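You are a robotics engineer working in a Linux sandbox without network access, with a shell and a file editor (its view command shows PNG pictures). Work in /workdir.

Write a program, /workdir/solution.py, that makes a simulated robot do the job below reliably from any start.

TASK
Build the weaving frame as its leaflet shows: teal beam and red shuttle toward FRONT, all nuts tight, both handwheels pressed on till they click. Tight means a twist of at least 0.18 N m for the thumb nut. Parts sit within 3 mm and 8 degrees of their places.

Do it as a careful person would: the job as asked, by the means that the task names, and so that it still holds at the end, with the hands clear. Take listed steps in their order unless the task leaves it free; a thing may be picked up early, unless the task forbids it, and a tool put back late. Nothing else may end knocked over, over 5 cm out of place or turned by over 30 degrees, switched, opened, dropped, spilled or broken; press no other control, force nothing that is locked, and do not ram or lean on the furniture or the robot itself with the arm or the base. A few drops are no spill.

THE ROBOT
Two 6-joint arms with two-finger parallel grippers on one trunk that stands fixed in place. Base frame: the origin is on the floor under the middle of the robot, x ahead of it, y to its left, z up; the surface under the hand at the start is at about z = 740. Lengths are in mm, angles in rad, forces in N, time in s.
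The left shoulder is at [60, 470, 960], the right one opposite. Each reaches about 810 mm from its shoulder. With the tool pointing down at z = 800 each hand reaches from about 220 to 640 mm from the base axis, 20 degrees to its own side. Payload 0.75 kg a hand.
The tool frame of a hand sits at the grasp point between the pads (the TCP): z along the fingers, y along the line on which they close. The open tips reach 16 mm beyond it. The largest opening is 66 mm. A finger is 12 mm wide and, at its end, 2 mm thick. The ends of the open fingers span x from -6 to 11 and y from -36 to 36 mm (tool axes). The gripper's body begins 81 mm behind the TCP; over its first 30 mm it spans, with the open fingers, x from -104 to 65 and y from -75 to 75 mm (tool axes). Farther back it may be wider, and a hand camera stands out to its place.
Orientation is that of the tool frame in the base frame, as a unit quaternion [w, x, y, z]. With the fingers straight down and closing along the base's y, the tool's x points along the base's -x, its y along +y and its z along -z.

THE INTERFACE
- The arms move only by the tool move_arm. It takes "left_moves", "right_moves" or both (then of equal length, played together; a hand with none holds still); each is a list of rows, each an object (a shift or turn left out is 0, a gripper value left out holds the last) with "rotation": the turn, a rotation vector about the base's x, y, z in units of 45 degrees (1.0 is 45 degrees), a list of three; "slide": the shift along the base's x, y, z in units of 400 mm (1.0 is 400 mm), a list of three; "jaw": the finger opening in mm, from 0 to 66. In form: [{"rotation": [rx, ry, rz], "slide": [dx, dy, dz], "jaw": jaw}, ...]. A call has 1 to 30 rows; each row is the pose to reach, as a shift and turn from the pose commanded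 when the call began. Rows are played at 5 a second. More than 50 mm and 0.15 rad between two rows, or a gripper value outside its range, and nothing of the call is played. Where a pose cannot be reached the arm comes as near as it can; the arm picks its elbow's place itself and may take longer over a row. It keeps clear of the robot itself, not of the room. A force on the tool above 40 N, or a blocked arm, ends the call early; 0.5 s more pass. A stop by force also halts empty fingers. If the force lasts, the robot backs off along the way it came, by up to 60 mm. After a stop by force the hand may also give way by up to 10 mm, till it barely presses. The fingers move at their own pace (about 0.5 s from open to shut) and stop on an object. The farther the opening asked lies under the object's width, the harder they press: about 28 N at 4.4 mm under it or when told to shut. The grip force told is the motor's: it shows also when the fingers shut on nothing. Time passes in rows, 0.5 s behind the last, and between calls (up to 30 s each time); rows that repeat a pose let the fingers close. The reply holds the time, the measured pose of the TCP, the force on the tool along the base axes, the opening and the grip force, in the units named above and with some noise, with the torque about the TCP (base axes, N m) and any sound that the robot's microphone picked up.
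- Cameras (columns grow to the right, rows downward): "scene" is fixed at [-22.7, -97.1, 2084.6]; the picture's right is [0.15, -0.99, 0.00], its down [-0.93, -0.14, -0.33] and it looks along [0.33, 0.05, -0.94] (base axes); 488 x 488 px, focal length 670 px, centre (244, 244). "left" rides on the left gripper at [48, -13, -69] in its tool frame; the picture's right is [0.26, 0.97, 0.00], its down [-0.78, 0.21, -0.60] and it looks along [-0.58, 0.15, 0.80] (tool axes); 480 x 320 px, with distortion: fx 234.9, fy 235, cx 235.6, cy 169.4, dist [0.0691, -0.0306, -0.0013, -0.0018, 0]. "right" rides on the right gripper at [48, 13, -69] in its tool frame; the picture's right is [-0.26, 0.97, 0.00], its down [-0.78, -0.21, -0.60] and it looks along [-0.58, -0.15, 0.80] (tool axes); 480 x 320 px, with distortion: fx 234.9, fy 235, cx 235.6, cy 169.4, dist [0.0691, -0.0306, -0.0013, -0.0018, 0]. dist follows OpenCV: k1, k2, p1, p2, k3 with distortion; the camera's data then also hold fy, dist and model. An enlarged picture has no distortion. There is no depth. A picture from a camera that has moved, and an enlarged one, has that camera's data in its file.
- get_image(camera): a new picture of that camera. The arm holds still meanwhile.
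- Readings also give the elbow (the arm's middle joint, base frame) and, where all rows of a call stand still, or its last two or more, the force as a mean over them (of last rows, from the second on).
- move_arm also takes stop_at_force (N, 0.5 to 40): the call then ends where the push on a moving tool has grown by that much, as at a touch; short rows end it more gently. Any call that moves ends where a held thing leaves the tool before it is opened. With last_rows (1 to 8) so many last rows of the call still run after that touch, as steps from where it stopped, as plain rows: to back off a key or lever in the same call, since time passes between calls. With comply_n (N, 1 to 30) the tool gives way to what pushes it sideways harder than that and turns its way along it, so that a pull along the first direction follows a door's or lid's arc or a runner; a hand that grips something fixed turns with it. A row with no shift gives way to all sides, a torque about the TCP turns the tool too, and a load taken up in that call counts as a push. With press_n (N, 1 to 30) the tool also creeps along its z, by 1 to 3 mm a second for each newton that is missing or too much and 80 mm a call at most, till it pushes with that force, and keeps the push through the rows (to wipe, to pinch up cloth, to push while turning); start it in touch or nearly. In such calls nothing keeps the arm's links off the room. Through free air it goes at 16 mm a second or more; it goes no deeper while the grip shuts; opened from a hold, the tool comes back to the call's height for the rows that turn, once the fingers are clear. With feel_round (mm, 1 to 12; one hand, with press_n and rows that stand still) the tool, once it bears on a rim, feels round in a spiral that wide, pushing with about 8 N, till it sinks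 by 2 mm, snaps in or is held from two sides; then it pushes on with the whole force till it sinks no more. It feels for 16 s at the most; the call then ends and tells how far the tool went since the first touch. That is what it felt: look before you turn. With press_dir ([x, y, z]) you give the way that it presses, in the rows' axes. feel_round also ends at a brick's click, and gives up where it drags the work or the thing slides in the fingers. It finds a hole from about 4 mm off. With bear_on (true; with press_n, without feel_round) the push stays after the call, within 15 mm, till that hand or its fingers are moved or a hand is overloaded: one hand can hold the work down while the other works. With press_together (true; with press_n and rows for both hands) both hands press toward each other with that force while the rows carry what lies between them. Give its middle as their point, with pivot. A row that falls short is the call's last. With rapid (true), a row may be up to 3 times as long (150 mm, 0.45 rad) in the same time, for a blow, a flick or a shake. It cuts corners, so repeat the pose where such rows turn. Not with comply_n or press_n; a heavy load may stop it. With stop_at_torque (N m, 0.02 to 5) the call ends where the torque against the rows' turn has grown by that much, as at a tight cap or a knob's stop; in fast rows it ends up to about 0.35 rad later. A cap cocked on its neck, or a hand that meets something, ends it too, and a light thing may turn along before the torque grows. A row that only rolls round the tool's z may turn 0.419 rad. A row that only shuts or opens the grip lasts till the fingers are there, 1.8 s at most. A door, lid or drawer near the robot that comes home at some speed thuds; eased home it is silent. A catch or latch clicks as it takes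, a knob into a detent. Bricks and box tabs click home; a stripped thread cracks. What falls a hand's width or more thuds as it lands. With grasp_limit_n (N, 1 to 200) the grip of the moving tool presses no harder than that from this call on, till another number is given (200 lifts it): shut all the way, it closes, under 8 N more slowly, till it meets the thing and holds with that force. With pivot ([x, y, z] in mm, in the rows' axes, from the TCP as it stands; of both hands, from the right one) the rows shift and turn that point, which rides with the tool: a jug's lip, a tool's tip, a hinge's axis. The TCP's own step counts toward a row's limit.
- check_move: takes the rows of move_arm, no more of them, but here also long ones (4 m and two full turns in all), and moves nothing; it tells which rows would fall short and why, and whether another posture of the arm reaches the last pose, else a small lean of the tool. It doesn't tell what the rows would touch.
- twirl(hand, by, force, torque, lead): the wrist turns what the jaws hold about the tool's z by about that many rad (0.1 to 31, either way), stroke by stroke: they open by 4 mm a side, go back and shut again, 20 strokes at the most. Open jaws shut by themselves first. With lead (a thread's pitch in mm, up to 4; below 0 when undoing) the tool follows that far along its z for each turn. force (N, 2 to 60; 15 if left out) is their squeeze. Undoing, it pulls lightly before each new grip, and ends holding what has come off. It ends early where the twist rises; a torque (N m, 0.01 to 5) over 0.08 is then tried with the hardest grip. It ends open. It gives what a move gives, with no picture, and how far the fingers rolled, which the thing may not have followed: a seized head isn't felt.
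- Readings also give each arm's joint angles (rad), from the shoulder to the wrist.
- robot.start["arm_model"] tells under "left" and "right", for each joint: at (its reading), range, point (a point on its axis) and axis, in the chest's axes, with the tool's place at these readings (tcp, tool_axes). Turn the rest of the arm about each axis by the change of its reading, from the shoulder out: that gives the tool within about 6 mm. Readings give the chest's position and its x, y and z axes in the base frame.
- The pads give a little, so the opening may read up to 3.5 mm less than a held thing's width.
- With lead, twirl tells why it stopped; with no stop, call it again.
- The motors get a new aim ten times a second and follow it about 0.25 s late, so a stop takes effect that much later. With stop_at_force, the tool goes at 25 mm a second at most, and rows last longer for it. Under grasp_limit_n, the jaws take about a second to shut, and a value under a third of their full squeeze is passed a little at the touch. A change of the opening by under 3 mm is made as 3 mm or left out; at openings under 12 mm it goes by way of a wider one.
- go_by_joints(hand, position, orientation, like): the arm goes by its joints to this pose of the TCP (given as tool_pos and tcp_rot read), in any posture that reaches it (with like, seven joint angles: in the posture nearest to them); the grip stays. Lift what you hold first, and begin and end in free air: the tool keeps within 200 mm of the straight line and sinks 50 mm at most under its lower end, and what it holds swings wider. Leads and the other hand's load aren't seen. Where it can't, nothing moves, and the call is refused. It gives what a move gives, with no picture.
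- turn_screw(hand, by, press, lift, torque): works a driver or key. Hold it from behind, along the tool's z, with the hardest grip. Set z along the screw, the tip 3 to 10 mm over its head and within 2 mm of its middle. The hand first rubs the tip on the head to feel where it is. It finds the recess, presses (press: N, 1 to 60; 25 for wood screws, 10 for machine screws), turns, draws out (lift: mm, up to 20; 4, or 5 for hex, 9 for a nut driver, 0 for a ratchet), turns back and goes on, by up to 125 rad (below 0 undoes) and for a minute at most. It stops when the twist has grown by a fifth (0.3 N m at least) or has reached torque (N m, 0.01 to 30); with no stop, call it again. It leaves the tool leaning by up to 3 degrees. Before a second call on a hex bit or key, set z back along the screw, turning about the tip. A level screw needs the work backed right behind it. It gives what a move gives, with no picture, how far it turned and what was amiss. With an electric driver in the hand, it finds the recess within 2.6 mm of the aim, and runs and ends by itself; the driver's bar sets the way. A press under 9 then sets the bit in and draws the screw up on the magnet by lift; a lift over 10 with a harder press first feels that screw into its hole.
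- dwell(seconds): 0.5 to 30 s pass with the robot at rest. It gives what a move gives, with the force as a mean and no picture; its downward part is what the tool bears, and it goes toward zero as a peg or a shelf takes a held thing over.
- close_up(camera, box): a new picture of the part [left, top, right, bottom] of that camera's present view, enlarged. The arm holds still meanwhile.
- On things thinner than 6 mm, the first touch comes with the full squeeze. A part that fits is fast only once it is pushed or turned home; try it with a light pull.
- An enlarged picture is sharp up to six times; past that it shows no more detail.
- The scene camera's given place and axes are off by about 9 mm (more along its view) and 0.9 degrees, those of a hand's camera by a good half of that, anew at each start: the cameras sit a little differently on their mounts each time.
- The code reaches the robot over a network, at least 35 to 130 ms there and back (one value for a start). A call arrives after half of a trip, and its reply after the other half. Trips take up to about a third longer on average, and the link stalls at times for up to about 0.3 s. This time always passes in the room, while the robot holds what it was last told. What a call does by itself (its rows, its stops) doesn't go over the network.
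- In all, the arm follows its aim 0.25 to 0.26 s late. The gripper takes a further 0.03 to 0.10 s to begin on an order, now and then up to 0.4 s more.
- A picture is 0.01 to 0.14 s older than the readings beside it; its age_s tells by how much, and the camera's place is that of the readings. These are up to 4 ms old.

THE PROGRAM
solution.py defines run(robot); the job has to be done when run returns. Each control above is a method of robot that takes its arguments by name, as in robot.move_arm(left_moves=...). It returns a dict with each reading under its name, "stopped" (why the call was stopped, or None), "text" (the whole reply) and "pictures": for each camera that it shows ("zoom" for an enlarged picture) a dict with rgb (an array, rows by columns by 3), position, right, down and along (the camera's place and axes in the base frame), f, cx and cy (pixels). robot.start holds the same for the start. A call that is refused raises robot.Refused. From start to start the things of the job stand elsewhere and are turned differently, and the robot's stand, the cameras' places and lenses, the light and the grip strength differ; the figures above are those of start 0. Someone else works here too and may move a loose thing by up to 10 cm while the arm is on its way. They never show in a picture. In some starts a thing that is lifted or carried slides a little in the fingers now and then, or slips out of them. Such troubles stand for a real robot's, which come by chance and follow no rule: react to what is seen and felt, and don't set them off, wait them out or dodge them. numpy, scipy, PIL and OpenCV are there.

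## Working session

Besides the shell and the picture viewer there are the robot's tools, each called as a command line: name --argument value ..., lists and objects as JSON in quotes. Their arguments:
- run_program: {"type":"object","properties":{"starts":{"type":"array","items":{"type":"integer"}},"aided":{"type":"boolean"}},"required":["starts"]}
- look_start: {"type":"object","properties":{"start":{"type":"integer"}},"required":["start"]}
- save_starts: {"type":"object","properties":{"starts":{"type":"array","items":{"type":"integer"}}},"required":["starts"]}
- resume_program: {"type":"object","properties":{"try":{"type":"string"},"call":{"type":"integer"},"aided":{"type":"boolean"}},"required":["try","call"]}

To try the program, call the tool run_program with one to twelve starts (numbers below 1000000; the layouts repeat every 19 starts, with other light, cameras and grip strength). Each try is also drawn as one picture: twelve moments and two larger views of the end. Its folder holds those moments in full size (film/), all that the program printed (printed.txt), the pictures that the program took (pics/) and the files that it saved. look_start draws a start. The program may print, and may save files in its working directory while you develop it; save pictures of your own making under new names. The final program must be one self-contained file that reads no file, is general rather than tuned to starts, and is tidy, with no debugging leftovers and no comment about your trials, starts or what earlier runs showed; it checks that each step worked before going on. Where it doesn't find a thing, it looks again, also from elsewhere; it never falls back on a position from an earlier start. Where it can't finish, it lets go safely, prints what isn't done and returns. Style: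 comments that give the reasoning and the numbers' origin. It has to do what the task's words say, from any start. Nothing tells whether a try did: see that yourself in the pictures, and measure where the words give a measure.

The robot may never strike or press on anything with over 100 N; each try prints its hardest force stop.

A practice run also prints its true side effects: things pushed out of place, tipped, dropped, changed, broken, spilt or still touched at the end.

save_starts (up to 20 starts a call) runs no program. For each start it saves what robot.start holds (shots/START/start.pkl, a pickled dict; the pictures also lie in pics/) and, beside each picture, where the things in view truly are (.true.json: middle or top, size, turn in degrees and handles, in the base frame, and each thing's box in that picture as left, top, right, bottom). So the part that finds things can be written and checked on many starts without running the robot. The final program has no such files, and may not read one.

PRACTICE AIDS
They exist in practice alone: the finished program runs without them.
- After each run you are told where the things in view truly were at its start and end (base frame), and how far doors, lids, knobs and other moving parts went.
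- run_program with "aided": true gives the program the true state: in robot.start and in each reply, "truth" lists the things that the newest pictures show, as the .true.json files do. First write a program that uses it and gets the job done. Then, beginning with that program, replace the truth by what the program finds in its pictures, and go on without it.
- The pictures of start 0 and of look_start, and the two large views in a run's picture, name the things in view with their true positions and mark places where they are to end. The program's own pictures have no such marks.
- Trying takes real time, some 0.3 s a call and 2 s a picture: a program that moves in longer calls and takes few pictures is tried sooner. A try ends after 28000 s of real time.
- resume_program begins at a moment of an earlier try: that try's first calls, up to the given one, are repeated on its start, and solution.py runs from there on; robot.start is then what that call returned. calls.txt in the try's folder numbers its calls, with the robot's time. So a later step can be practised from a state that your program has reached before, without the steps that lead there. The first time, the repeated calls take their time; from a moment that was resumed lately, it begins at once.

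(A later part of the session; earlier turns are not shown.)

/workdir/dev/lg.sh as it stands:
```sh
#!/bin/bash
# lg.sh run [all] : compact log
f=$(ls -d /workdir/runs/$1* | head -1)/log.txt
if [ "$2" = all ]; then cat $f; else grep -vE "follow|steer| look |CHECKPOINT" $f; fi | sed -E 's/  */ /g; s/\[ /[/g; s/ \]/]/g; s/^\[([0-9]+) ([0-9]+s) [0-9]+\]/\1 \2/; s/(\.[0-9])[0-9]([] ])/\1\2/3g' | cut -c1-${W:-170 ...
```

run_program --starts '[136,137,138,139,140,141,142,143,144,145,146,147]'

```text
start 136: the program ran to its end; ended at 4541 s after 2297 calls; force stops 0; side effects: none; picture: runs/070_start136/film.png
truly, at the start (base frame, mm): frame base middle [515.0, -30.0, 790.0], turned -90.0 degrees; frame side middle [520.0, 125.0, 771.0], turned -91.0 degrees; frame side middle [520.0, 187.0, 771.0], turned -89.0 degrees; teal cloth beam middle [507.0, -282.0, 771.0], turned 0.0 degrees; cream warp beam middle [573.0, -282.0, 771.0], turned 0.0 degrees; bearing cap middle [378.0, 342.0, 751.0], turned -151.0 degrees; bearing cap middle [544.0, 244.0, 760.0], turned 17.0 degrees; bearing cap middle [391.0, 282.0, 756.0], turned -104.0 degrees; bearing cap middle [651.0, 244.0, 752.0], turned 120.0 degrees; heddle middle [628.0, -275.0, 796.0], turned -90.0 degrees; shed stick middle [452.0, -275.0, 773.0], turned -90.0 degrees; red stick shuttle middle [405.0, -275.0, 773.0], turned -90.0 degrees; handwheel middle [346.0, -180.0, 772.0], turned -161.0 degrees; handwheel middle [346.0, -250.0, 772.0], turned -161.0 degrees; thumb nut middle [355.0, 240.0, 757.0], turned -90.0 degrees; thumb nut middle [354.0, 193.0, 757.0], turned -90.0 degrees
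truly, at the end (base frame, mm): frame base middle [444.0, 26.0, 790.0], turned -110.0 degrees; frame side middle [468.0, 92.0, 787.0], turned -110.0 degrees; frame side middle [420.0, -39.0, 787.0], turned 70.0 degrees; teal cloth beam middle [380.0, 44.0, 796.0], turned -18.0 degrees; cream warp beam middle [504.0, -2.0, 796.0], turned -18.0 degrees; bearing cap middle [393.0, 119.0, 813.0], turned 70.0 degrees; bearing cap middle [495.0, -66.0, 813.0], turned -111.0 degrees; bearing cap middle [543.0, 64.0, 813.0], turned -110.0 degrees; bearing cap middle [345.0, -11.0, 813.0], turned 72.0 degrees; heddle middle [444.0, 26.0, 816.0], turned -110.0 degrees; shed stick middle [472.0, 17.0, 806.0], turned -110.0 degrees; red stick shuttle middle [411.0, 16.0, 799.0], turned -106.0 degrees; handwheel middle [476.0, -81.0, 796.0], turned 160.0 degrees; handwheel middle [352.0, -35.0, 796.0], turned 160.0 degrees; thumb nut middle [509.0, -72.0, 830.0], turned 39.0 degrees; thumb nut middle [557.0, 59.0, 830.0], turned 2.0 degrees
Trouble: the frame is not where it was.
Trouble: a nut is not on its stud.
Trouble: the wheel has slipped from the fingers.
Trouble: the shuttle has slipped from the fingers.
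Trouble: no way to bring the shuttle to its place.
Trouble: the shuttle is not where it was.
Trouble: not to be found: shuttle.
Trouble: not to be found: shuttle.
Trouble: not to be found: shuttle.
Trouble: not to be found: shuttle.
Trouble: not to be found: shuttle.
Trouble: not to be found: shuttle.
Trouble: not to be found: shuttle.
Trouble: not to be found: shuttle.
Trouble: not to be found: shuttle.
Trouble: not to be found: shuttle.
Trouble: not to be found: shuttle.
Not done: shuttle.

start 137: the program ran to its end; ended at 1705 s after 1080 calls; force stops 0; side effects: none; picture: runs/070_start137/film.png
truly, at the start (base frame, mm): frame base middle [415.0, -80.0, 790.0], turned -90.0 degrees; frame side middle [500.0, 177.0, 771.0], turned -87.0 degrees; frame side middle [420.0, 137.0, 771.0], turned -89.0 degrees; teal cloth beam middle [407.0, -332.0, 771.0], turned 0.0 degrees; cream warp beam middle [473.0, -332.0, 771.0], turned 0.0 degrees; bearing cap middle [260.0, 315.0, 750.0], turned 141.0 degrees; bearing cap middle [351.0, 215.0, 756.0], turned -88.0 degrees; bearing cap middle [376.0, 276.0, 754.0], turned 174.0 degrees; bearing cap middle [542.0, 263.0, 757.0], turned 25.0 degrees; heddle middle [528.0, -325.0, 796.0], turned -90.0 degrees; shed stick middle [352.0, -325.0, 773.0], turned -90.0 degrees; red stick shuttle middle [305.0, -325.0, 773.0], turned -90.0 degrees; handwheel middle [246.0, -230.0, 772.0], turned -161.0 degrees; handwheel middle [246.0, -300.0, 772.0], turned -161.0 degrees; thumb nut middle [274.0, 201.0, 757.0], turned 126.0 degrees; thumb nut middle [255.0, 128.0, 757.0], turned -90.0 degrees
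truly, at the end (base frame, mm): frame base middle [332.0, -36.0, 790.0], turned -83.0 degrees; frame side middle [323.0, 34.0, 787.0], turned -83.0 degrees; frame side middle [341.0, -106.0, 787.0], turned -83.0 degrees; teal cloth beam middle [267.0, -50.0, 796.0], turned 8.0 degrees; cream warp beam middle [398.0, -34.0, 796.0], turned 9.0 degrees; bearing cap middle [420.0, -95.0, 813.0], turned -84.0 degrees; bearing cap middle [261.0, -116.0, 813.0], turned 95.0 degrees; bearing cap middle [402.0, 43.0, 813.0], turned -81.0 degrees; bearing cap middle [244.0, 24.0, 813.0], turned 97.0 degrees; heddle middle [331.0, -37.0, 816.0], turned -83.0 degrees; shed stick middle [362.0, -33.0, 806.0], turned 97.0 degrees; red stick shuttle middle [302.0, -39.0, 806.0], turned -83.0 degrees; handwheel middle [409.0, -117.0, 796.0], turned 8.0 degrees; handwheel middle [277.0, -133.0, 796.0], turned -173.0 degrees; thumb nut middle [418.0, 45.0, 830.0], turned -143.0 degrees; thumb nut middle [229.0, 22.0, 830.0], turned -91.0 degrees
The weaving frame is built.

start 138: the program ran to its end; ended at 2202 s after 1454 calls; force stops 1, the hardest at 62 N; side effects: none; picture: runs/070_start138/film.png
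truly, at the start (base frame, mm): frame base middle [515.0, 20.0, 790.0], turned -90.0 degrees; frame side middle [520.0, 175.0, 771.0], turned -91.0 degrees; frame side middle [520.0, 237.0, 771.0], turned -89.0 degrees; teal cloth beam middle [507.0, -232.0, 771.0], turned 0.0 degrees; cream warp beam middle [573.0, -232.0, 771.0], turned 0.0 degrees; bearing cap middle [379.0, 399.0, 752.0], turned -1.0 degrees; bearing cap middle [480.0, 372.0, 759.0], turned 132.0 degrees; bearing cap middle [604.0, 390.0, 750.0], turned -94.0 degrees; bearing cap middle [676.0, 301.0, 750.0], turned 11.0 degrees; heddle middle [628.0, -225.0, 796.0], turned -90.0 degrees; shed stick middle [452.0, -225.0, 773.0], turned -90.0 degrees; red stick shuttle middle [405.0, -225.0, 773.0], turned -90.0 degrees; handwheel middle [346.0, -130.0, 772.0], turned -161.0 degrees; handwheel middle [346.0, -200.0, 772.0], turned -161.0 degrees; thumb nut middle [355.0, 290.0, 757.0], turned -90.0 degrees; thumb nut middle [355.0, 240.0, 757.0], turned -135.0 degrees
truly, at the end (base frame, mm): frame base middle [456.0, 38.0, 790.0], turned -108.0 degrees; frame side middle [478.0, 105.0, 787.0], turned -108.0 degrees; frame side middle [436.0, -28.0, 787.0], turned -108.0 degrees; teal cloth beam middle [392.0, 53.0, 796.0], turned -17.0 degrees; cream warp beam middle [518.0, 12.0, 796.0], turned 162.0 degrees; bearing cap middle [554.0, 80.0, 813.0], turned -109.0 degrees; bearing cap middle [402.0, 130.0, 813.0], turned 72.0 degrees; bearing cap middle [359.0, -4.0, 813.0], turned 71.0 degrees; bearing cap middle [511.0, -53.0, 813.0], turned -110.0 degrees; heddle middle [457.0, 38.0, 816.0], turned -108.0 degrees; shed stick middle [485.0, 30.0, 806.0], turned 72.0 degrees; red stick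 shuttle middle [428.0, 48.0, 806.0], turned -108.0 degrees; handwheel middle [493.0, -67.0, 796.0], turned 162.0 degrees; handwheel middle [367.0, -26.0, 796.0], turned -18.0 degrees; thumb nut middle [569.0, 75.0, 830.0], turned 4.0 degrees; thumb nut middle [525.0, -58.0, 830.0], turned 19.0 degrees
Trouble: the cap lies otherwise than planned for.
Trouble: the wheel has slipped from the fingers.
Trouble: the wheel is not where it was set down.
Trouble: the wheel is not where it was.
Trouble: the wheel is not where it was.
Trouble: the wheel is not where it was.
Trouble: a move was refused: row 1 steps farther than a row can; nothing moved.
The weaving frame is built.

start 139: the program ran to its end; ended at 2372 s after 1462 calls; force stops 0; side effects: none; picture: runs/070_start139/film.png
truly, at the start (base frame, mm): frame base middle [515.0, -80.0, 790.0], turned -90.0 degrees; frame side middle [505.0, 43.0, 771.0], turned -85.0 degrees; frame side middle [520.0, 137.0, 771.0], turned -89.0 degrees; teal cloth beam middle [507.0, -332.0, 771.0], turned 0.0 degrees; cream warp beam middle [573.0, -332.0, 771.0], turned 0.0 degrees; bearing cap middle [358.0, 299.0, 747.0], turned 88.0 degrees; bearing cap middle [504.0, 223.0, 756.0], turned -86.0 degrees; bearing cap middle [490.0, 306.0, 750.0], turned 115.0 degrees; bearing cap middle [611.0, 227.0, 760.0], turned 0.0 degrees; heddle middle [628.0, -325.0, 796.0], turned -90.0 degrees; shed stick middle [452.0, -325.0, 773.0], turned -90.0 degrees; red stick shuttle middle [405.0, -325.0, 773.0], turned -90.0 degrees; handwheel middle [346.0, -230.0, 772.0], turned -161.0 degrees; handwheel middle [346.0, -300.0, 772.0], turned -161.0 degrees; thumb nut middle [364.0, 197.0, 757.0],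 turned -124.0 degrees; thumb nut middle [355.0, 128.0, 757.0], turned -90.0 degrees
truly, at the end (base frame, mm): frame base middle [416.0, 19.0, 790.0], turned -174.0 degrees; frame side middle [346.0, 11.0, 787.0], turned -174.0 degrees; frame side middle [486.0, 26.0, 787.0], turned -174.0 degrees; teal cloth beam middle [404.0, 84.0, 796.0], turned 96.0 degrees; cream warp beam middle [416.0, -47.0, 796.0], turned -84.0 degrees; bearing cap middle [339.0, 91.0, 813.0], turned 8.0 degrees; bearing cap middle [493.0, -53.0, 813.0], turned -172.0 degrees; bearing cap middle [354.0, -68.0, 813.0], turned -173.0 degrees; bearing cap middle [478.0, 106.0, 813.0], turned 6.0 degrees; heddle middle [415.0, 18.0, 816.0], turned -174.0 degrees; shed stick middle [418.0, -11.0, 806.0], turned -174.0 degrees; red stick shuttle middle [412.0, 48.0, 806.0], turned -174.0 degrees; handwheel middle [321.0, 75.0, 796.0], turned 96.0 degrees; handwheel middle [333.0, -56.0, 796.0], turned -84.0 degrees; thumb nut middle [476.0, 120.0, 830.0], turned 106.0 degrees; thumb nut middle [337.0, 106.0, 830.0], turned 89.0 degrees
Trouble: the cap is not where it was.
Trouble: a nut is not on its stud.
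Trouble: the left hand has no room to hold the frame.
Trouble: the left hand has no room to hold the frame.
Trouble: the left hand has no room to hold the frame.
Trouble: the shed stick does not sit in its place.
Trouble: no way to bring the shed stick to its place.
Trouble: not to be found: shed stick.
The weaving frame is built.

start 140: the program crashed; ended at 5742 s after 3139 calls; force stops 0; side effects: sl nut2 is still touched; picture: runs/070_start140/film.png
truly, at the start (base frame, mm): frame base middle [453.0, 2.0, 790.0], turned 92.0 degrees; frame side middle [470.0, 175.0, 771.0], turned -91.0 degrees; frame side middle [453.0, 220.0, 771.0], turned 93.0 degrees; teal cloth beam middle [457.0, -232.0, 771.0], turned 0.0 degrees; cream warp beam middle [523.0, -232.0, 771.0], turned 0.0 degrees; bearing cap middle [304.0, 348.0, 756.0], turned 74.0 degrees; bearing cap middle [426.0, 366.0, 759.0], turned 104.0 degrees; bearing cap middle [518.0, 275.0, 756.0], turned 96.0 degrees; bearing cap middle [587.0, 300.0, 760.0], turned 32.0 degrees; heddle middle [578.0, -225.0, 796.0], turned -90.0 degrees; shed stick middle [402.0, -225.0, 773.0], turned -90.0 degrees; red stick shuttle middle [355.0, -225.0, 773.0], turned -90.0 degrees; handwheel middle [296.0, -130.0, 772.0], turned -161.0 degrees; handwheel middle [296.0, -200.0, 772.0], turned -161.0 degrees; thumb nut middle [305.0, 290.0, 757.0], turned -90.0 degrees; thumb nut middle [301.0, 243.0, 757.0], turned 119.0 degrees
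truly, at the end (base frame, mm): frame base middle [453.0, 2.0, 790.0], turned 92.0 degrees; frame side middle [450.0, 73.0, 787.0], turned -88.0 degrees; frame side middle [454.0, -69.0, 787.0], turned 92.0 degrees; teal cloth beam middle [518.0, 9.0, 796.0], turned 2.0 degrees; cream warp beam middle [386.0, 7.0, 796.0], turned 1.0 degrees; bearing cap middle [304.0, 348.0, 756.0], turned 74.0 degrees; bearing cap middle [530.0, 75.0, 813.0], turned -89.0 degrees; bearing cap middle [374.0, -69.0, 813.0], turned 93.0 degrees; bearing cap middle [370.0, 71.0, 813.0], turned 92.0 degrees; heddle middle [578.0, -225.0, 796.0], turned -90.0 degrees; shed stick middle [402.0, -225.0, 773.0], turned -90.0 degrees; red stick shuttle middle [355.0, -225.0, 773.0], turned -90.0 degrees; handwheel middle [296.0, -130.0, 773.0], turned 153.0 degrees; handwheel middle [296.0, -200.0, 773.0], turned 153.0 degrees; thumb nut middle [305.0, 290.0, 757.0], turned -90.0 degrees; thumb nut middle [301.0, 243.0, 757.0], turned 119.0 degrees
Traceback (most recent call last):
  File "solution.py", line 3617, in run
    finished = job.build()
  File "solution.py", line 3582, in build
    self.advance()
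    ~~~~~~~~~~~~^^
  File "solution.py", line 3476, in advance
    return self.carry_out(move) if move else self.make_way()
                                             ~~~~~~~~~~~~~^^
  File "solution.py", line 3459, in make_way
    return self.carry_out(move) if move else self.make_way((*stuck, *blockers), thorough)
           ~~~~~~~~~~~~~~^^^^^^
  File "solution.py", line 3402, in carry_out
    self.park(move)
    ~~~~~~~~~^^^^^^
  File "solution.py", line 2552, in park
    self.lower(arm, goal, part.shape.middle, 0.5)
    ~~~~~~~~~~^^^^^^^^^^^^^^^^^^^^^^^^^^^^^^^^^^^
  File "solution.py", line 2537, in lower
    arm.steer(shift(z=off[2] - step) @ goal @ inverse(arm.load.T), at)
    ~~~~~~~~~^^^^^^^^^^^^^^^^^^^^^^^^^^^^^^^^^^^^^^^^^^^^^^^^^^^^^^^^^
  File "solution.py", line 1587, in steer
    return self.jog(change)
           ~~~~~~~~^^^^^^^^
  File "solution.py", line 1544, in jog
    return self.play(np.linspace(self.aim, self.aim + change, rows + 1)[1:])
           ~~~~~~~~~^^^^^^^^^^^^^^^^^^^^^^^^^^^^^^^^^^^^^^^^^^^^^^^^^^^^^^^^
  File "solution.py", line 1467, in play
    reply = self.note(self.robot.move_arm(**rows, **options))
                      ~~~~~~~~~~~~~~~~~~~^^^^^^^^^^^^^^^^^^^
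  File "solution.py", line 3638, in f
    if _tm.time()-_T0>_LOG.get('limit',7000): log('OUT OF TIME'); raise RuntimeError('dev time limit')
                                                                  ^^^^^^^^^^^^^^^^^^^^^^^^^^^^^^^^^^^^
RuntimeError: dev time limit

start 141: the program ran to its end; ended at 1792 s after 1215 calls; force stops 0; side effects: none; picture: runs/070_start141/film.png
truly, at the start (base frame, mm): frame base middle [415.0, 20.0, 790.0], turned -90.0 degrees; frame side middle [420.0, 175.0, 771.0], turned -91.0 degrees; frame side middle [420.0, 237.0, 771.0], turned -89.0 degrees; teal cloth beam middle [407.0, -232.0, 771.0], turned 0.0 degrees; cream warp beam middle [473.0, -232.0, 771.0], turned 0.0 degrees; bearing cap middle [320.0, 298.0, 760.0], turned -103.0 degrees; bearing cap middle [505.0, 404.0, 750.0], turned 76.0 degrees; bearing cap middle [397.0, 361.0, 760.0], turned 168.0 degrees; bearing cap middle [523.0, 290.0, 759.0], turned -51.0 degrees; heddle middle [528.0, -225.0, 796.0], turned -90.0 degrees; shed stick middle [352.0, -225.0, 773.0], turned -90.0 degrees; red stick shuttle middle [305.0, -225.0, 773.0], turned -90.0 degrees; handwheel middle [246.0, -130.0, 772.0], turned -161.0 degrees; handwheel middle [246.0, -200.0, 772.0], turned -161.0 degrees; thumb nut middle [255.0, 290.0, 757.0], turned -90.0 degrees; thumb nut middle [255.0, 228.0, 757.0], turned -90.0 degrees
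truly, at the end (base frame, mm): frame base middle [341.0, 12.0, 790.0], turned -106.0 degrees; frame side middle [361.0, 78.0, 787.0], turned -106.0 degrees; frame side middle [321.0, -56.0, 787.0], turned 74.0 degrees; teal cloth beam middle [276.0, 23.0, 796.0], turned -15.0 degrees; cream warp beam middle [403.0, -14.0, 796.0], turned -15.0 degrees; bearing cap middle [245.0, -34.0, 813.0], turned 74.0 degrees; bearing cap middle [398.0, -78.0, 813.0], turned -105.0 degrees; bearing cap middle [438.0, 55.0, 813.0], turned -104.0 degrees; bearing cap middle [284.0, 100.0, 813.0], turned 72.0 degrees; heddle middle [341.0, 11.0, 816.0], turned -106.0 degrees; shed stick middle [370.0, 3.0, 806.0], turned 73.0 degrees; red stick shuttle middle [312.0, 19.0, 806.0], turned -106.0 degrees; handwheel middle [379.0, -94.0, 796.0], turned -16.0 degrees; handwheel middle [252.0, -57.0, 796.0], turned 164.0 degrees; thumb nut middle [231.0, -29.0, 830.0], turned 162.0 degrees; thumb nut middle [270.0, 105.0, 830.0], turned -25.0 degrees
Trouble: no free way for the left arm.
Trouble: no free way for the left arm.
Trouble: no free way for the left arm.
Trouble: no free way for the left arm.
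The weaving frame is built.

start 142: the program ran to its end; ended at 1728 s after 1073 calls; force stops 0; side effects: none; picture: runs/070_start142/film.png
truly, at the start (base frame, mm): frame base middle [500.0, 31.0, 790.0], turned 180.0 degrees; frame side middle [470.0, 185.0, 771.0], turned -92.0 degrees; frame side middle [471.0, 247.0, 771.0], turned -90.0 degrees; teal cloth beam middle [452.0, -222.0, 771.0], turned 0.0 degrees; cream warp beam middle [518.0, -222.0, 771.0], turned 0.0 degrees; bearing cap middle [379.0, 313.0, 760.0], turned -175.0 degrees; bearing cap middle [438.0, 409.0, 747.0], turned -89.0 degrees; bearing cap middle [458.0, 337.0, 760.0], turned -4.0 degrees; bearing cap middle [590.0, 327.0, 759.0], turned 114.0 degrees; heddle middle [573.0, -217.0, 796.0], turned -91.0 degrees; shed stick middle [397.0, -214.0, 773.0], turned -91.0 degrees; red stick shuttle middle [350.0, -214.0, 773.0], turned -91.0 degrees; handwheel middle [292.0, -118.0, 772.0], turned -162.0 degrees; handwheel middle [291.0, -188.0, 772.0], turned -162.0 degrees; thumb nut middle [325.0, 290.0, 757.0], turned 90.0 degrees; thumb nut middle [306.0, 240.0, 757.0], turned -91.0 degrees
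truly, at the end (base frame, mm): frame base middle [387.0, 40.0, 790.0], turned -169.0 degrees; frame side middle [318.0, 27.0, 787.0], turned 11.0 degrees; frame side middle [455.0, 53.0, 787.0], turned -170.0 degrees; teal cloth beam middle [369.0, 104.0, 796.0], turned 101.0 degrees; cream warp beam middle [393.0, -25.0, 796.0], turned 100.0 degrees; bearing cap middle [441.0, 131.0, 813.0], turned 11.0 degrees; bearing cap middle [469.0, -26.0, 813.0], turned -169.0 degrees; bearing cap middle [303.0, 106.0, 813.0], turned 11.0 degrees; bearing cap middle [333.0, -51.0, 813.0], turned -170.0 degrees; heddle middle [386.0, 40.0, 816.0], turned -170.0 degrees; shed stick middle [392.0, 11.0, 806.0], turned 10.0 degrees; red stick shuttle middle [380.0, 69.0, 806.0], turned -170.0 degrees; handwheel middle [310.0, -41.0, 796.0], turned 100.0 degrees; handwheel middle [287.0, 89.0, 796.0], turned 101.0 degrees; thumb nut middle [335.0, -66.0, 830.0], turned 94.0 degrees; thumb nut middle [438.0, 146.0, 830.0], turned 63.0 degrees
The weaving frame is built.

start 143: the program ran to its end; ended at 1816 s after 1221 calls; force stops 0; side effects: none; picture: runs/070_start143/film.png
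truly, at the start (base frame, mm): frame base middle [465.0, -80.0, 790.0], turned -90.0 degrees; frame side middle [454.0, 68.0, 771.0], turned 97.0 degrees; frame side middle [470.0, 137.0, 771.0], turned -89.0 degrees; teal cloth beam middle [457.0, -332.0, 771.0], turned 0.0 degrees; cream warp beam middle [523.0, -332.0, 771.0], turned 0.0 degrees; bearing cap middle [487.0, 315.0, 749.0], turned -94.0 degrees; bearing cap middle [340.0, 273.0, 756.0], turned -81.0 degrees; bearing cap middle [528.0, 212.0, 759.0], turned 138.0 degrees; bearing cap middle [601.0, 196.0, 755.0], turned 106.0 degrees; heddle middle [578.0, -325.0, 796.0], turned -90.0 degrees; shed stick middle [402.0, -325.0, 773.0], turned -90.0 degrees; red stick shuttle middle [355.0, -325.0, 773.0], turned -90.0 degrees; handwheel middle [296.0, -230.0, 772.0], turned -161.0 degrees; handwheel middle [296.0, -300.0, 772.0], turned -161.0 degrees; thumb nut middle [309.0, 171.0, 757.0], turned -61.0 degrees; thumb nut middle [305.0, 128.0, 757.0], turned -90.0 degrees
truly, at the end (base frame, mm): frame base middle [339.0, -49.0, 790.0], turned -4.0 degrees; frame side middle [269.0, -44.0, 787.0], turned 176.0 degrees; frame side middle [409.0, -54.0, 787.0], turned 176.0 degrees; teal cloth beam middle [340.0, -116.0, 796.0], turned 87.0 degrees; cream warp beam middle [350.0, 16.0, 796.0], turned -94.0 degrees; bearing cap middle [263.0, -124.0, 813.0], turned 176.0 degrees; bearing cap middle [415.0, 26.0, 813.0], turned -3.0 degrees; bearing cap middle [275.0, 35.0, 813.0], turned -3.0 degrees; bearing cap middle [403.0, -134.0, 813.0], turned 176.0 degrees; heddle middle [340.0, -49.0, 816.0], turned -4.0 degrees; shed stick middle [341.0, -20.0, 806.0], turned -4.0 degrees; red stick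 shuttle middle [338.0, -79.0, 806.0], turned -4.0 degrees; handwheel middle [423.0, -122.0, 796.0], turned 86.0 degrees; handwheel middle [433.0, 9.0, 796.0], turned 86.0 degrees; thumb nut middle [415.0, 41.0, 830.0], turned 140.0 degrees; thumb nut middle [276.0, 51.0, 830.0], turned 106.0 degrees
The weaving frame is built.

start 144: the program ran to its end; ended at 1938 s after 1234 calls; force stops 0; side effects: none; picture: runs/070_start144/film.png
truly, at the start (base frame, mm): frame base middle [515.0, -30.0, 790.0], turned -90.0 degrees; frame side middle [520.0, 125.0, 771.0], turned -91.0 degrees; frame side middle [520.0, 187.0, 771.0], turned -89.0 degrees; teal cloth beam middle [507.0, -282.0, 771.0], turned 0.0 degrees; cream warp beam middle [573.0, -282.0, 771.0], turned 0.0 degrees; bearing cap middle [352.0, 298.0, 756.0], turned -8.0 degrees; bearing cap middle [574.0, 360.0, 747.0], turned 66.0 degrees; bearing cap middle [436.0, 269.0, 760.0], turned -178.0 degrees; bearing cap middle [637.0, 263.0, 759.0], turned -175.0 degrees; heddle middle [628.0, -275.0, 796.0], turned -90.0 degrees; shed stick middle [452.0, -275.0, 773.0], turned -90.0 degrees; red stick shuttle middle [405.0, -275.0, 773.0], turned -90.0 degrees; handwheel middle [346.0, -180.0, 772.0], turned -161.0 degrees; handwheel middle [346.0, -250.0, 772.0], turned -161.0 degrees; thumb nut middle [355.0, 240.0, 757.0], turned -90.0 degrees; thumb nut middle [355.0, 178.0, 757.0], turned -90.0 degrees
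truly, at the end (base frame, mm): frame base middle [461.0, -43.0, 790.0], turned 66.0 degrees; frame side middle [433.0, -107.0, 787.0], turned 66.0 degrees; frame side middle [489.0, 21.0, 787.0], turned -115.0 degrees; teal cloth beam middle [523.0, -64.0, 796.0], turned 157.0 degrees; cream warp beam middle [403.0, -10.0, 796.0], turned 157.0 degrees; bearing cap middle [416.0, 53.0, 813.0], turned 66.0 degrees; bearing cap middle [506.0, -140.0, 813.0], turned -114.0 degrees; bearing cap middle [360.0, -74.0, 813.0], turned 66.0 degrees; bearing cap middle [563.0, -12.0, 813.0], turned -115.0 degrees; heddle middle [461.0, -43.0, 816.0], turned -114.0 degrees; shed stick middle [434.0, -31.0, 806.0], turned 66.0 degrees; red stick shuttle middle [488.0, -54.0, 806.0], turned 66.0 degrees; handwheel middle [557.0, 12.0, 796.0], turned 156.0 degrees; handwheel middle [437.0, 66.0, 796.0], turned 156.0 degrees; thumb nut middle [403.0, 60.0, 830.0], turned -124.0 degrees; thumb nut middle [346.0, -68.0, 830.0], turned -121.0 degrees
The weaving frame is built.

start 145: the program ran to its end; ended at 1898 s after 1247 calls; force stops 0; side effects: none; picture: runs/070_start145/film.png
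truly, at the start (base frame, mm): frame base middle [465.0, 20.0, 790.0], turned -90.0 degrees; frame side middle [470.0, 175.0, 771.0], turned -91.0 degrees; frame side middle [470.0, 237.0, 771.0], turned -89.0 degrees; teal cloth beam middle [457.0, -232.0, 771.0], turned 0.0 degrees; cream warp beam middle [523.0, -232.0, 771.0], turned 0.0 degrees; bearing cap middle [361.0, 351.0, 759.0], turned 171.0 degrees; bearing cap middle [494.0, 406.0, 750.0], turned -82.0 degrees; bearing cap middle [473.0, 320.0, 756.0], turned -104.0 degrees; bearing cap middle [581.0, 352.0, 760.0], turned 156.0 degrees; heddle middle [578.0, -225.0, 796.0], turned -90.0 degrees; shed stick middle [402.0, -225.0, 773.0], turned -90.0 degrees; red stick shuttle middle [355.0, -225.0, 773.0], turned -90.0 degrees; handwheel middle [296.0, -130.0, 772.0], turned -161.0 degrees; handwheel middle [296.0, -200.0, 772.0], turned -161.0 degrees; thumb nut middle [306.0, 309.0, 757.0], turned -116.0 degrees; thumb nut middle [305.0, 228.0, 757.0], turned -90.0 degrees
truly, at the end (base frame, mm): frame base middle [420.0, 41.0, 790.0], turned 25.0 degrees; frame side middle [356.0, 11.0, 787.0], turned -156.0 degrees; frame side middle [483.0, 69.0, 787.0], turned 25.0 degrees; teal cloth beam middle [453.0, -18.0, 796.0], turned 116.0 degrees; cream warp beam middle [397.0, 102.0, 796.0], turned 115.0 degrees; bearing cap middle [323.0, 84.0, 813.0], turned 23.0 degrees; bearing cap middle [516.0, -4.0, 813.0], turned -156.0 degrees; bearing cap middle [450.0, 142.0, 813.0], turned 25.0 degrees; bearing cap middle [390.0, -61.0, 813.0], turned -156.0 degrees; heddle middle [419.0, 40.0, 816.0], turned -155.0 degrees; shed stick middle [408.0, 68.0, 806.0], turned 25.0 degrees; red stick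 shuttle middle [432.0, 13.0, 806.0], turned 25.0 degrees; handwheel middle [529.0, 17.0, 796.0], turned 115.0 degrees; handwheel middle [473.0, 137.0, 796.0], turned 115.0 degrees; thumb nut middle [395.0, -75.0, 830.0], turned 54.0 degrees; thumb nut middle [316.0, 98.0, 830.0], turned 113.0 degrees
The weaving frame is built.

start 146: the program ran to its end; ended at 2179 s after 1438 calls; force stops 0; side effects: none; picture: runs/070_start146/film.png
truly, at the start (base frame, mm): frame base middle [515.0, -130.0, 790.0], turned -90.0 degrees; frame side middle [498.0, 12.0, 771.0], turned -96.0 degrees; frame side middle [520.0, 87.0, 771.0], turned -89.0 degrees; teal cloth beam middle [507.0, -382.0, 771.0], turned 0.0 degrees; cream warp beam middle [573.0, -382.0, 771.0], turned 0.0 degrees; bearing cap middle [452.0, 246.0, 747.0], turned 81.0 degrees; bearing cap middle [466.0, 163.0, 759.0], turned 109.0 degrees; bearing cap middle [385.0, 186.0, 756.0], turned -120.0 degrees; bearing cap middle [639.0, 186.0, 758.0], turned -64.0 degrees; heddle middle [628.0, -375.0, 796.0], turned -90.0 degrees; shed stick middle [452.0, -375.0, 773.0], turned -90.0 degrees; red stick shuttle middle [405.0, -375.0, 773.0], turned -90.0 degrees; handwheel middle [346.0, -280.0, 772.0], turned -161.0 degrees; handwheel middle [346.0, -350.0, 772.0], turned -161.0 degrees; thumb nut middle [355.0, 140.0, 757.0], turned -90.0 degrees; thumb nut middle [355.0, 78.0, 757.0], turned -90.0 degrees
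truly, at the end (base frame, mm): frame base middle [399.0, -16.0, 790.0], turned -179.0 degrees; frame side middle [469.0, -14.0, 787.0], turned -179.0 degrees; frame side middle [329.0, -16.0, 787.0], turned -179.0 degrees; teal cloth beam middle [392.0, 50.0, 796.0], turned -88.0 degrees; cream warp beam middle [394.0, -81.0, 796.0], turned -88.0 degrees; bearing cap middle [328.0, 63.0, 813.0], turned 1.0 degrees; bearing cap middle [469.0, 66.0, 813.0], turned 4.0 degrees; bearing cap middle [331.0, -96.0, 813.0], turned -180.0 degrees; bearing cap middle [470.0, -94.0, 813.0], turned -179.0 degrees; heddle middle [398.0, -16.0, 816.0], turned -179.0 degrees; shed stick middle [400.0, -45.0, 806.0], turned 1.0 degrees; red stick shuttle middle [398.0, 14.0, 806.0], turned -179.0 degrees; handwheel middle [311.0, -83.0, 796.0], turned -89.0 degrees; handwheel middle [308.0, 49.0, 796.0], turned -89.0 degrees; thumb nut middle [328.0, 78.0, 830.0], turned 62.0 degrees; thumb nut middle [331.0, -112.0, 830.0], turned 54.0 degrees
The weaving frame is built.

start 147: the program ran to its end; ended at 1929 s after 1244 calls; force stops 0; side effects: none; picture: runs/070_start147/film.png
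truly, at the start (base frame, mm): frame base middle [465.0, 20.0, 790.0], turned -90.0 degrees; frame side middle [470.0, 175.0, 771.0], turned -91.0 degrees; frame side middle [470.0, 237.0, 771.0], turned -89.0 degrees; teal cloth beam middle [457.0, -232.0, 771.0], turned 0.0 degrees; cream warp beam middle [523.0, -232.0, 771.0], turned 0.0 degrees; bearing cap middle [417.0, 401.0, 747.0], turned 90.0 degrees; bearing cap middle [543.0, 399.0, 747.0], turned -109.0 degrees; bearing cap middle [345.0, 380.0, 752.0], turned -159.0 degrees; bearing cap middle [610.0, 310.0, 751.0], turned 170.0 degrees; heddle middle [578.0, -225.0, 796.0], turned -90.0 degrees; shed stick middle [402.0, -225.0, 773.0], turned -90.0 degrees; red stick shuttle middle [355.0, -225.0, 773.0], turned -90.0 degrees; handwheel middle [296.0, -130.0, 772.0], turned -161.0 degrees; handwheel middle [296.0, -200.0, 772.0], turned -161.0 degrees; thumb nut middle [305.0, 290.0, 757.0], turned -90.0 degrees; thumb nut middle [305.0, 228.0, 757.0], turned -90.0 degrees
truly, at the end (base frame, mm): frame base middle [411.0, 10.0, 790.0], turned -134.0 degrees; frame side middle [460.0, 61.0, 787.0], turned 46.0 degrees; frame side middle [363.0, -41.0, 787.0], turned -134.0 degrees; teal cloth beam middle [358.0, 50.0, 796.0], turned -43.0 degrees; cream warp beam middle [454.0, -40.0, 796.0], turned -43.0 degrees; bearing cap middle [516.0, 5.0, 813.0], turned -132.0 degrees; bearing cap middle [421.0, -96.0, 813.0], turned -134.0 degrees; bearing cap middle [401.0, 116.0, 813.0], turned 43.0 degrees; bearing cap middle [305.0, 15.0, 813.0], turned 45.0 degrees; heddle middle [411.0, 10.0, 816.0], turned -133.0 degrees; shed stick middle [433.0, -11.0, 806.0], turned -134.0 degrees; red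 stick shuttle middle [390.0, 31.0, 806.0], turned 47.0 degrees; handwheel middle [397.0, -101.0, 796.0], turned 137.0 degrees; handwheel middle [300.0, -10.0, 796.0], turned 137.0 degrees; thumb nut middle [528.0, -5.0, 830.0], turned 6.0 degrees; thumb nut middle [391.0, 127.0, 830.0], turned 92.0 degrees
Trouble: the shuttle does not sit in its place.
Trouble: a finger came down on the shuttle or beside it.
Trouble: a finger came down on the shuttle or beside it.
The weaving frame is built.
```

```bash
cd /workdir/dev; W=150 ./lg.sh 070_start140 all | grep -E "MOVE|PLAN|TROUBLE|DRAG|measured" | cut -c1-140 | head -70; W=150 ./lg.sh 070_start140 all | grep -cE "PLAN"
```

```text
62 111s MOVE side left 2.16 to [0. -70.] lean [0.26 0. -0.9]
90 161s MOVE side left 4.06 to [0. 70.] lean [0.71 0. -0.7]
117 190s MOVE cream beam right 2.25 to [66. 0.] lean [0. -0.26 -0.9]
161 246s MOVE teal beam right 2.4 to [-66. 0.] lean [0. -0.26 -0.97]
202 295s MOVE cap left 2.2 to [95. -70.] lean [0.26 0. -0.97]
242 349s MOVE cap left 2.74 to [-95. -70.] lean [-0.26 0. -0.9]
275 392s MOVE cap left 3.59 to [95. 70.] lean [0. -0.26 -0.9]
319 442s PLAN [(-12, 105, -150), (-23, 51, -114), (-64, 2, -84)] ['nut', 'nut'] 24.94
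319 442s MOVE nut left 2.58 to [86.99 248.5 0.0] lean [0. 0. -1.]
335 468s PLAN [(-12, 105, -150), (-23, 51, -114), (-64, 2, -84)] ['nut'] 24.38
335 468s MOVE nut left 2.48 to [-22.54 248.1 0.0] lean [0.2 0. -0.9]
357 502s PLAN [(-12, 105, -150), (-23, 51, -114), (-64, 2, -84)] ['nut'] 24.38
357 502s MOVE nut left 2.48 to [-22.54 248.1 0.0] lean [0.2 0. -0.9]
379 543s PLAN [(-12, 105, -150), (-23, 51, -114), (-64, 2, -84)] ['nut'] 24.38
379 543s MOVE nut left 2.48 to [-22.54 248.1 0.0] lean [0.2 0. -0.9]
400 583s PLAN [(-12, 105, -150), (-23, 51, -114), (-64, 2, -84)] ['nut'] 24.39
400 583s MOVE nut left 2.48 to [-22.54 248.1 0.0] lean [0.2 0. -0.9]
424 628s PLAN [(-12, 105, -150), (-23, 51, -114), (-64, 2, -84)] ['nut'] 24.38
424 628s MOVE nut left 2.48 to [-22.54 248.1 0.0] lean [0.2 0. -0.9]
444 668s PLAN [(-12, 105, -150), (-23, 51, -114), (-64, 2, -84)] ['nut'] 24.38
444 668s MOVE nut left 2.48 to [-22.54 248.1 0.0] lean [0.2 0. -0.9]
466 710s PLAN [(-12, 105, -150), (-23, 51, -114), (-64, 2, -84)] ['nut'] 24.38
466 710s MOVE nut left 2.48 to [-22.54 248.1 0.0] lean [0.2 0. -0.9]
484 731s PLAN [(-12, 105, -150), (-23, 51, -114), (-64, 2, -84)] ['nut'] 24.38
484 731s MOVE nut left 2.48 to [-22.54 248.1 0.0] lean [0.2 0. -0.9]
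502 756s PLAN [(-12, 105, -150), (-23, 51, -114), (-64, 2, -84)] ['nut'] 24.37
502 756s MOVE nut left 2.48 to [-22.54 248.1 0.0] lean [0.2 0. -0.9]
520 777s PLAN [(-12, 105, -150), (-23, 51, -114), (-64, 2, -84)] ['nut'] 24.37
520 777s MOVE nut left 2.48 to [-22.54 248.1 0.0] lean [0.2 0. -0.9]
539 814s PLAN [(-12, 105, -150), (-23, 51, -114), (-64, 2, -84)] ['nut'] 24.38
539 814s MOVE nut left 2.48 to [-22.54 248.1 0.0] lean [0.2 0. -0.9]
560 855s PLAN [(-12, 105, -150), (-23, 51, -114), (-64, 2, -84)] ['nut'] 24.38
560 855s MOVE nut left 2.48 to [-22.54 248.1 0.0] lean [0.2 0. -0.9]
581 895s PLAN [(-12, 105, -150), (-23, 51, -114), (-64, 2, -84)] ['nut'] 24.37
581 895s MOVE nut left 2.48 to [-22.54 248.1 0.0] lean [0.2 0. -0.9]
602 936s PLAN [(-12, 105, -150), (-23, 51, -114), (-64, 2, -84)] ['nut'] 24.39
602 936s MOVE nut left 2.48 to [-22.54 248.1 0.0] lean [0.2 0. -0.9]
623 976s PLAN [(-12, 105, -150), (-23, 51, -114), (-64, 2, -84)] ['nut'] 24.38
623 976s MOVE nut left 2.48 to [-22.54 248.1 0.0] lean [0.2 0. -0.9]
644 1012s PLAN [(-12, 105, -150), (-23, 51, -114), (-64, 2, -84)] ['nut'] 24.37
644 1012s MOVE nut left 2.48 to [-22.54 248.1 0.0] lean [0.2 0. -0.9]
664 1052s PLAN [(-12, 105, -150), (-23, 51, -114), (-64, 2, -84)] ['nut'] 24.38
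664 1052s MOVE nut left 2.48 to [-22.54 248.1 0.0] lean [0.2 0. -0.9]
684 1092s PLAN [(-12, 105, -150), (-23, 51, -114), (-64, 2, -84)] ['nut'] 24.37
684 1092s MOVE nut left 2.48 to [-22.54 248.1 0.0] lean [0.2 0. -0.9]
703 1131s PLAN [(-12, 105, -150), (-23, 51, -114), (-64, 2, -84)] ['nut'] 24.37
703 1131s MOVE nut left 2.48 to [-22.54 248.1 0.0] lean [0.2 0. -0.9]
722 1160s PLAN [(-12, 105, -150), (-23, 51, -114), (-64, 2, -84)] ['nut'] 24.37
722 1160s MOVE nut left 2.48 to [-22.54 248.1 0.0] lean [0.2 0. -0.9]
743 1200s PLAN [(-12, 105, -150), (-23, 51, -114), (-64, 2, -84)] ['nut'] 24.38
743 1200s MOVE nut left 2.48 to [-22.54 248.1 0.0] lean [0.2 0. -0.9]
763 1241s PLAN [(-12, 105, -150), (-23, 51, -114), (-64, 2, -84)] ['nut'] 24.37
763 1241s MOVE nut left 2.48 to [-22.54 248.1 0.0] lean [0.2 0. -0.9]
783 1270s PLAN [(-12, 105, -150), (-23, 51, -114), (-64, 2, -84)] ['nut'] 24.37
783 1270s MOVE nut left 2.48 to [-22.54 248.1 0.0] lean [0.2 0. -0.9]
804 1311s PLAN [(-12, 105, -150), (-23, 51, -114), (-64, 2, -84)] ['nut'] 24.37
804 1311s MOVE nut left 2.48 to [-22.54 248.1 0.0] lean [0.2 0. -0.9]
823 1350s PLAN [(-12, 105, -150), (-23, 51, -114), (-64, 2, -84)] ['nut'] 24.37
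823 1350s MOVE nut left 2.48 to [-22.54 248.1 0.0] lean [0.2 0. -0.9]
845 1389s PLAN [(-12, 105, -150), (-23, 51, -114), (-64, 2, -84)] ['nut'] 24.37
845 1389s MOVE nut left 2.48 to [-22.54 248.1 0.0] lean [0.2 0. -0.9]
866 1429s PLAN [(-12, 105, -150), (-23, 51, -114), (-64, 2, -84)] ['nut'] 24.37
866 1429s MOVE nut left 2.48 to [-22.54 248.1 0.0] lean [0.2 0. -0.9]
888 1466s PLAN [(-12, 105, -150), (-23, 51, -114), (-64, 2, -84)] ['nut'] 24.39
888 1466s MOVE nut left 2.48 to [-22.54 248.1 0.0] lean [0.2 0. -0.9]
909 1506s PLAN [(-12, 105, -150), (-23, 51, -114), (-64, 2, -84)] ['nut'] 24.38
909 1506s MOVE nut left 2.48 to [-22.54 248.1 0.0] lean [0.2 0. -0.9]
929 1544s PLAN [(-12, 105, -150), (-23, 51, -114), (-64, 2, -84)] ['nut'] 24.38
929 1544s MOVE nut left 2.48 to [-22.54 248.1 0.0] lean [0.2 0. -0.9]
949 1583s PLAN [(-12, 105, -150), (-23, 51, -114), (-64, 2, -84)] ['nut'] 24.37
136
```

save_starts --starts '[0]'

```text
shots/0: start.pkl, pics/000_scene.true.json, pics/000_right.true.json, pics/000_left.true.json
```

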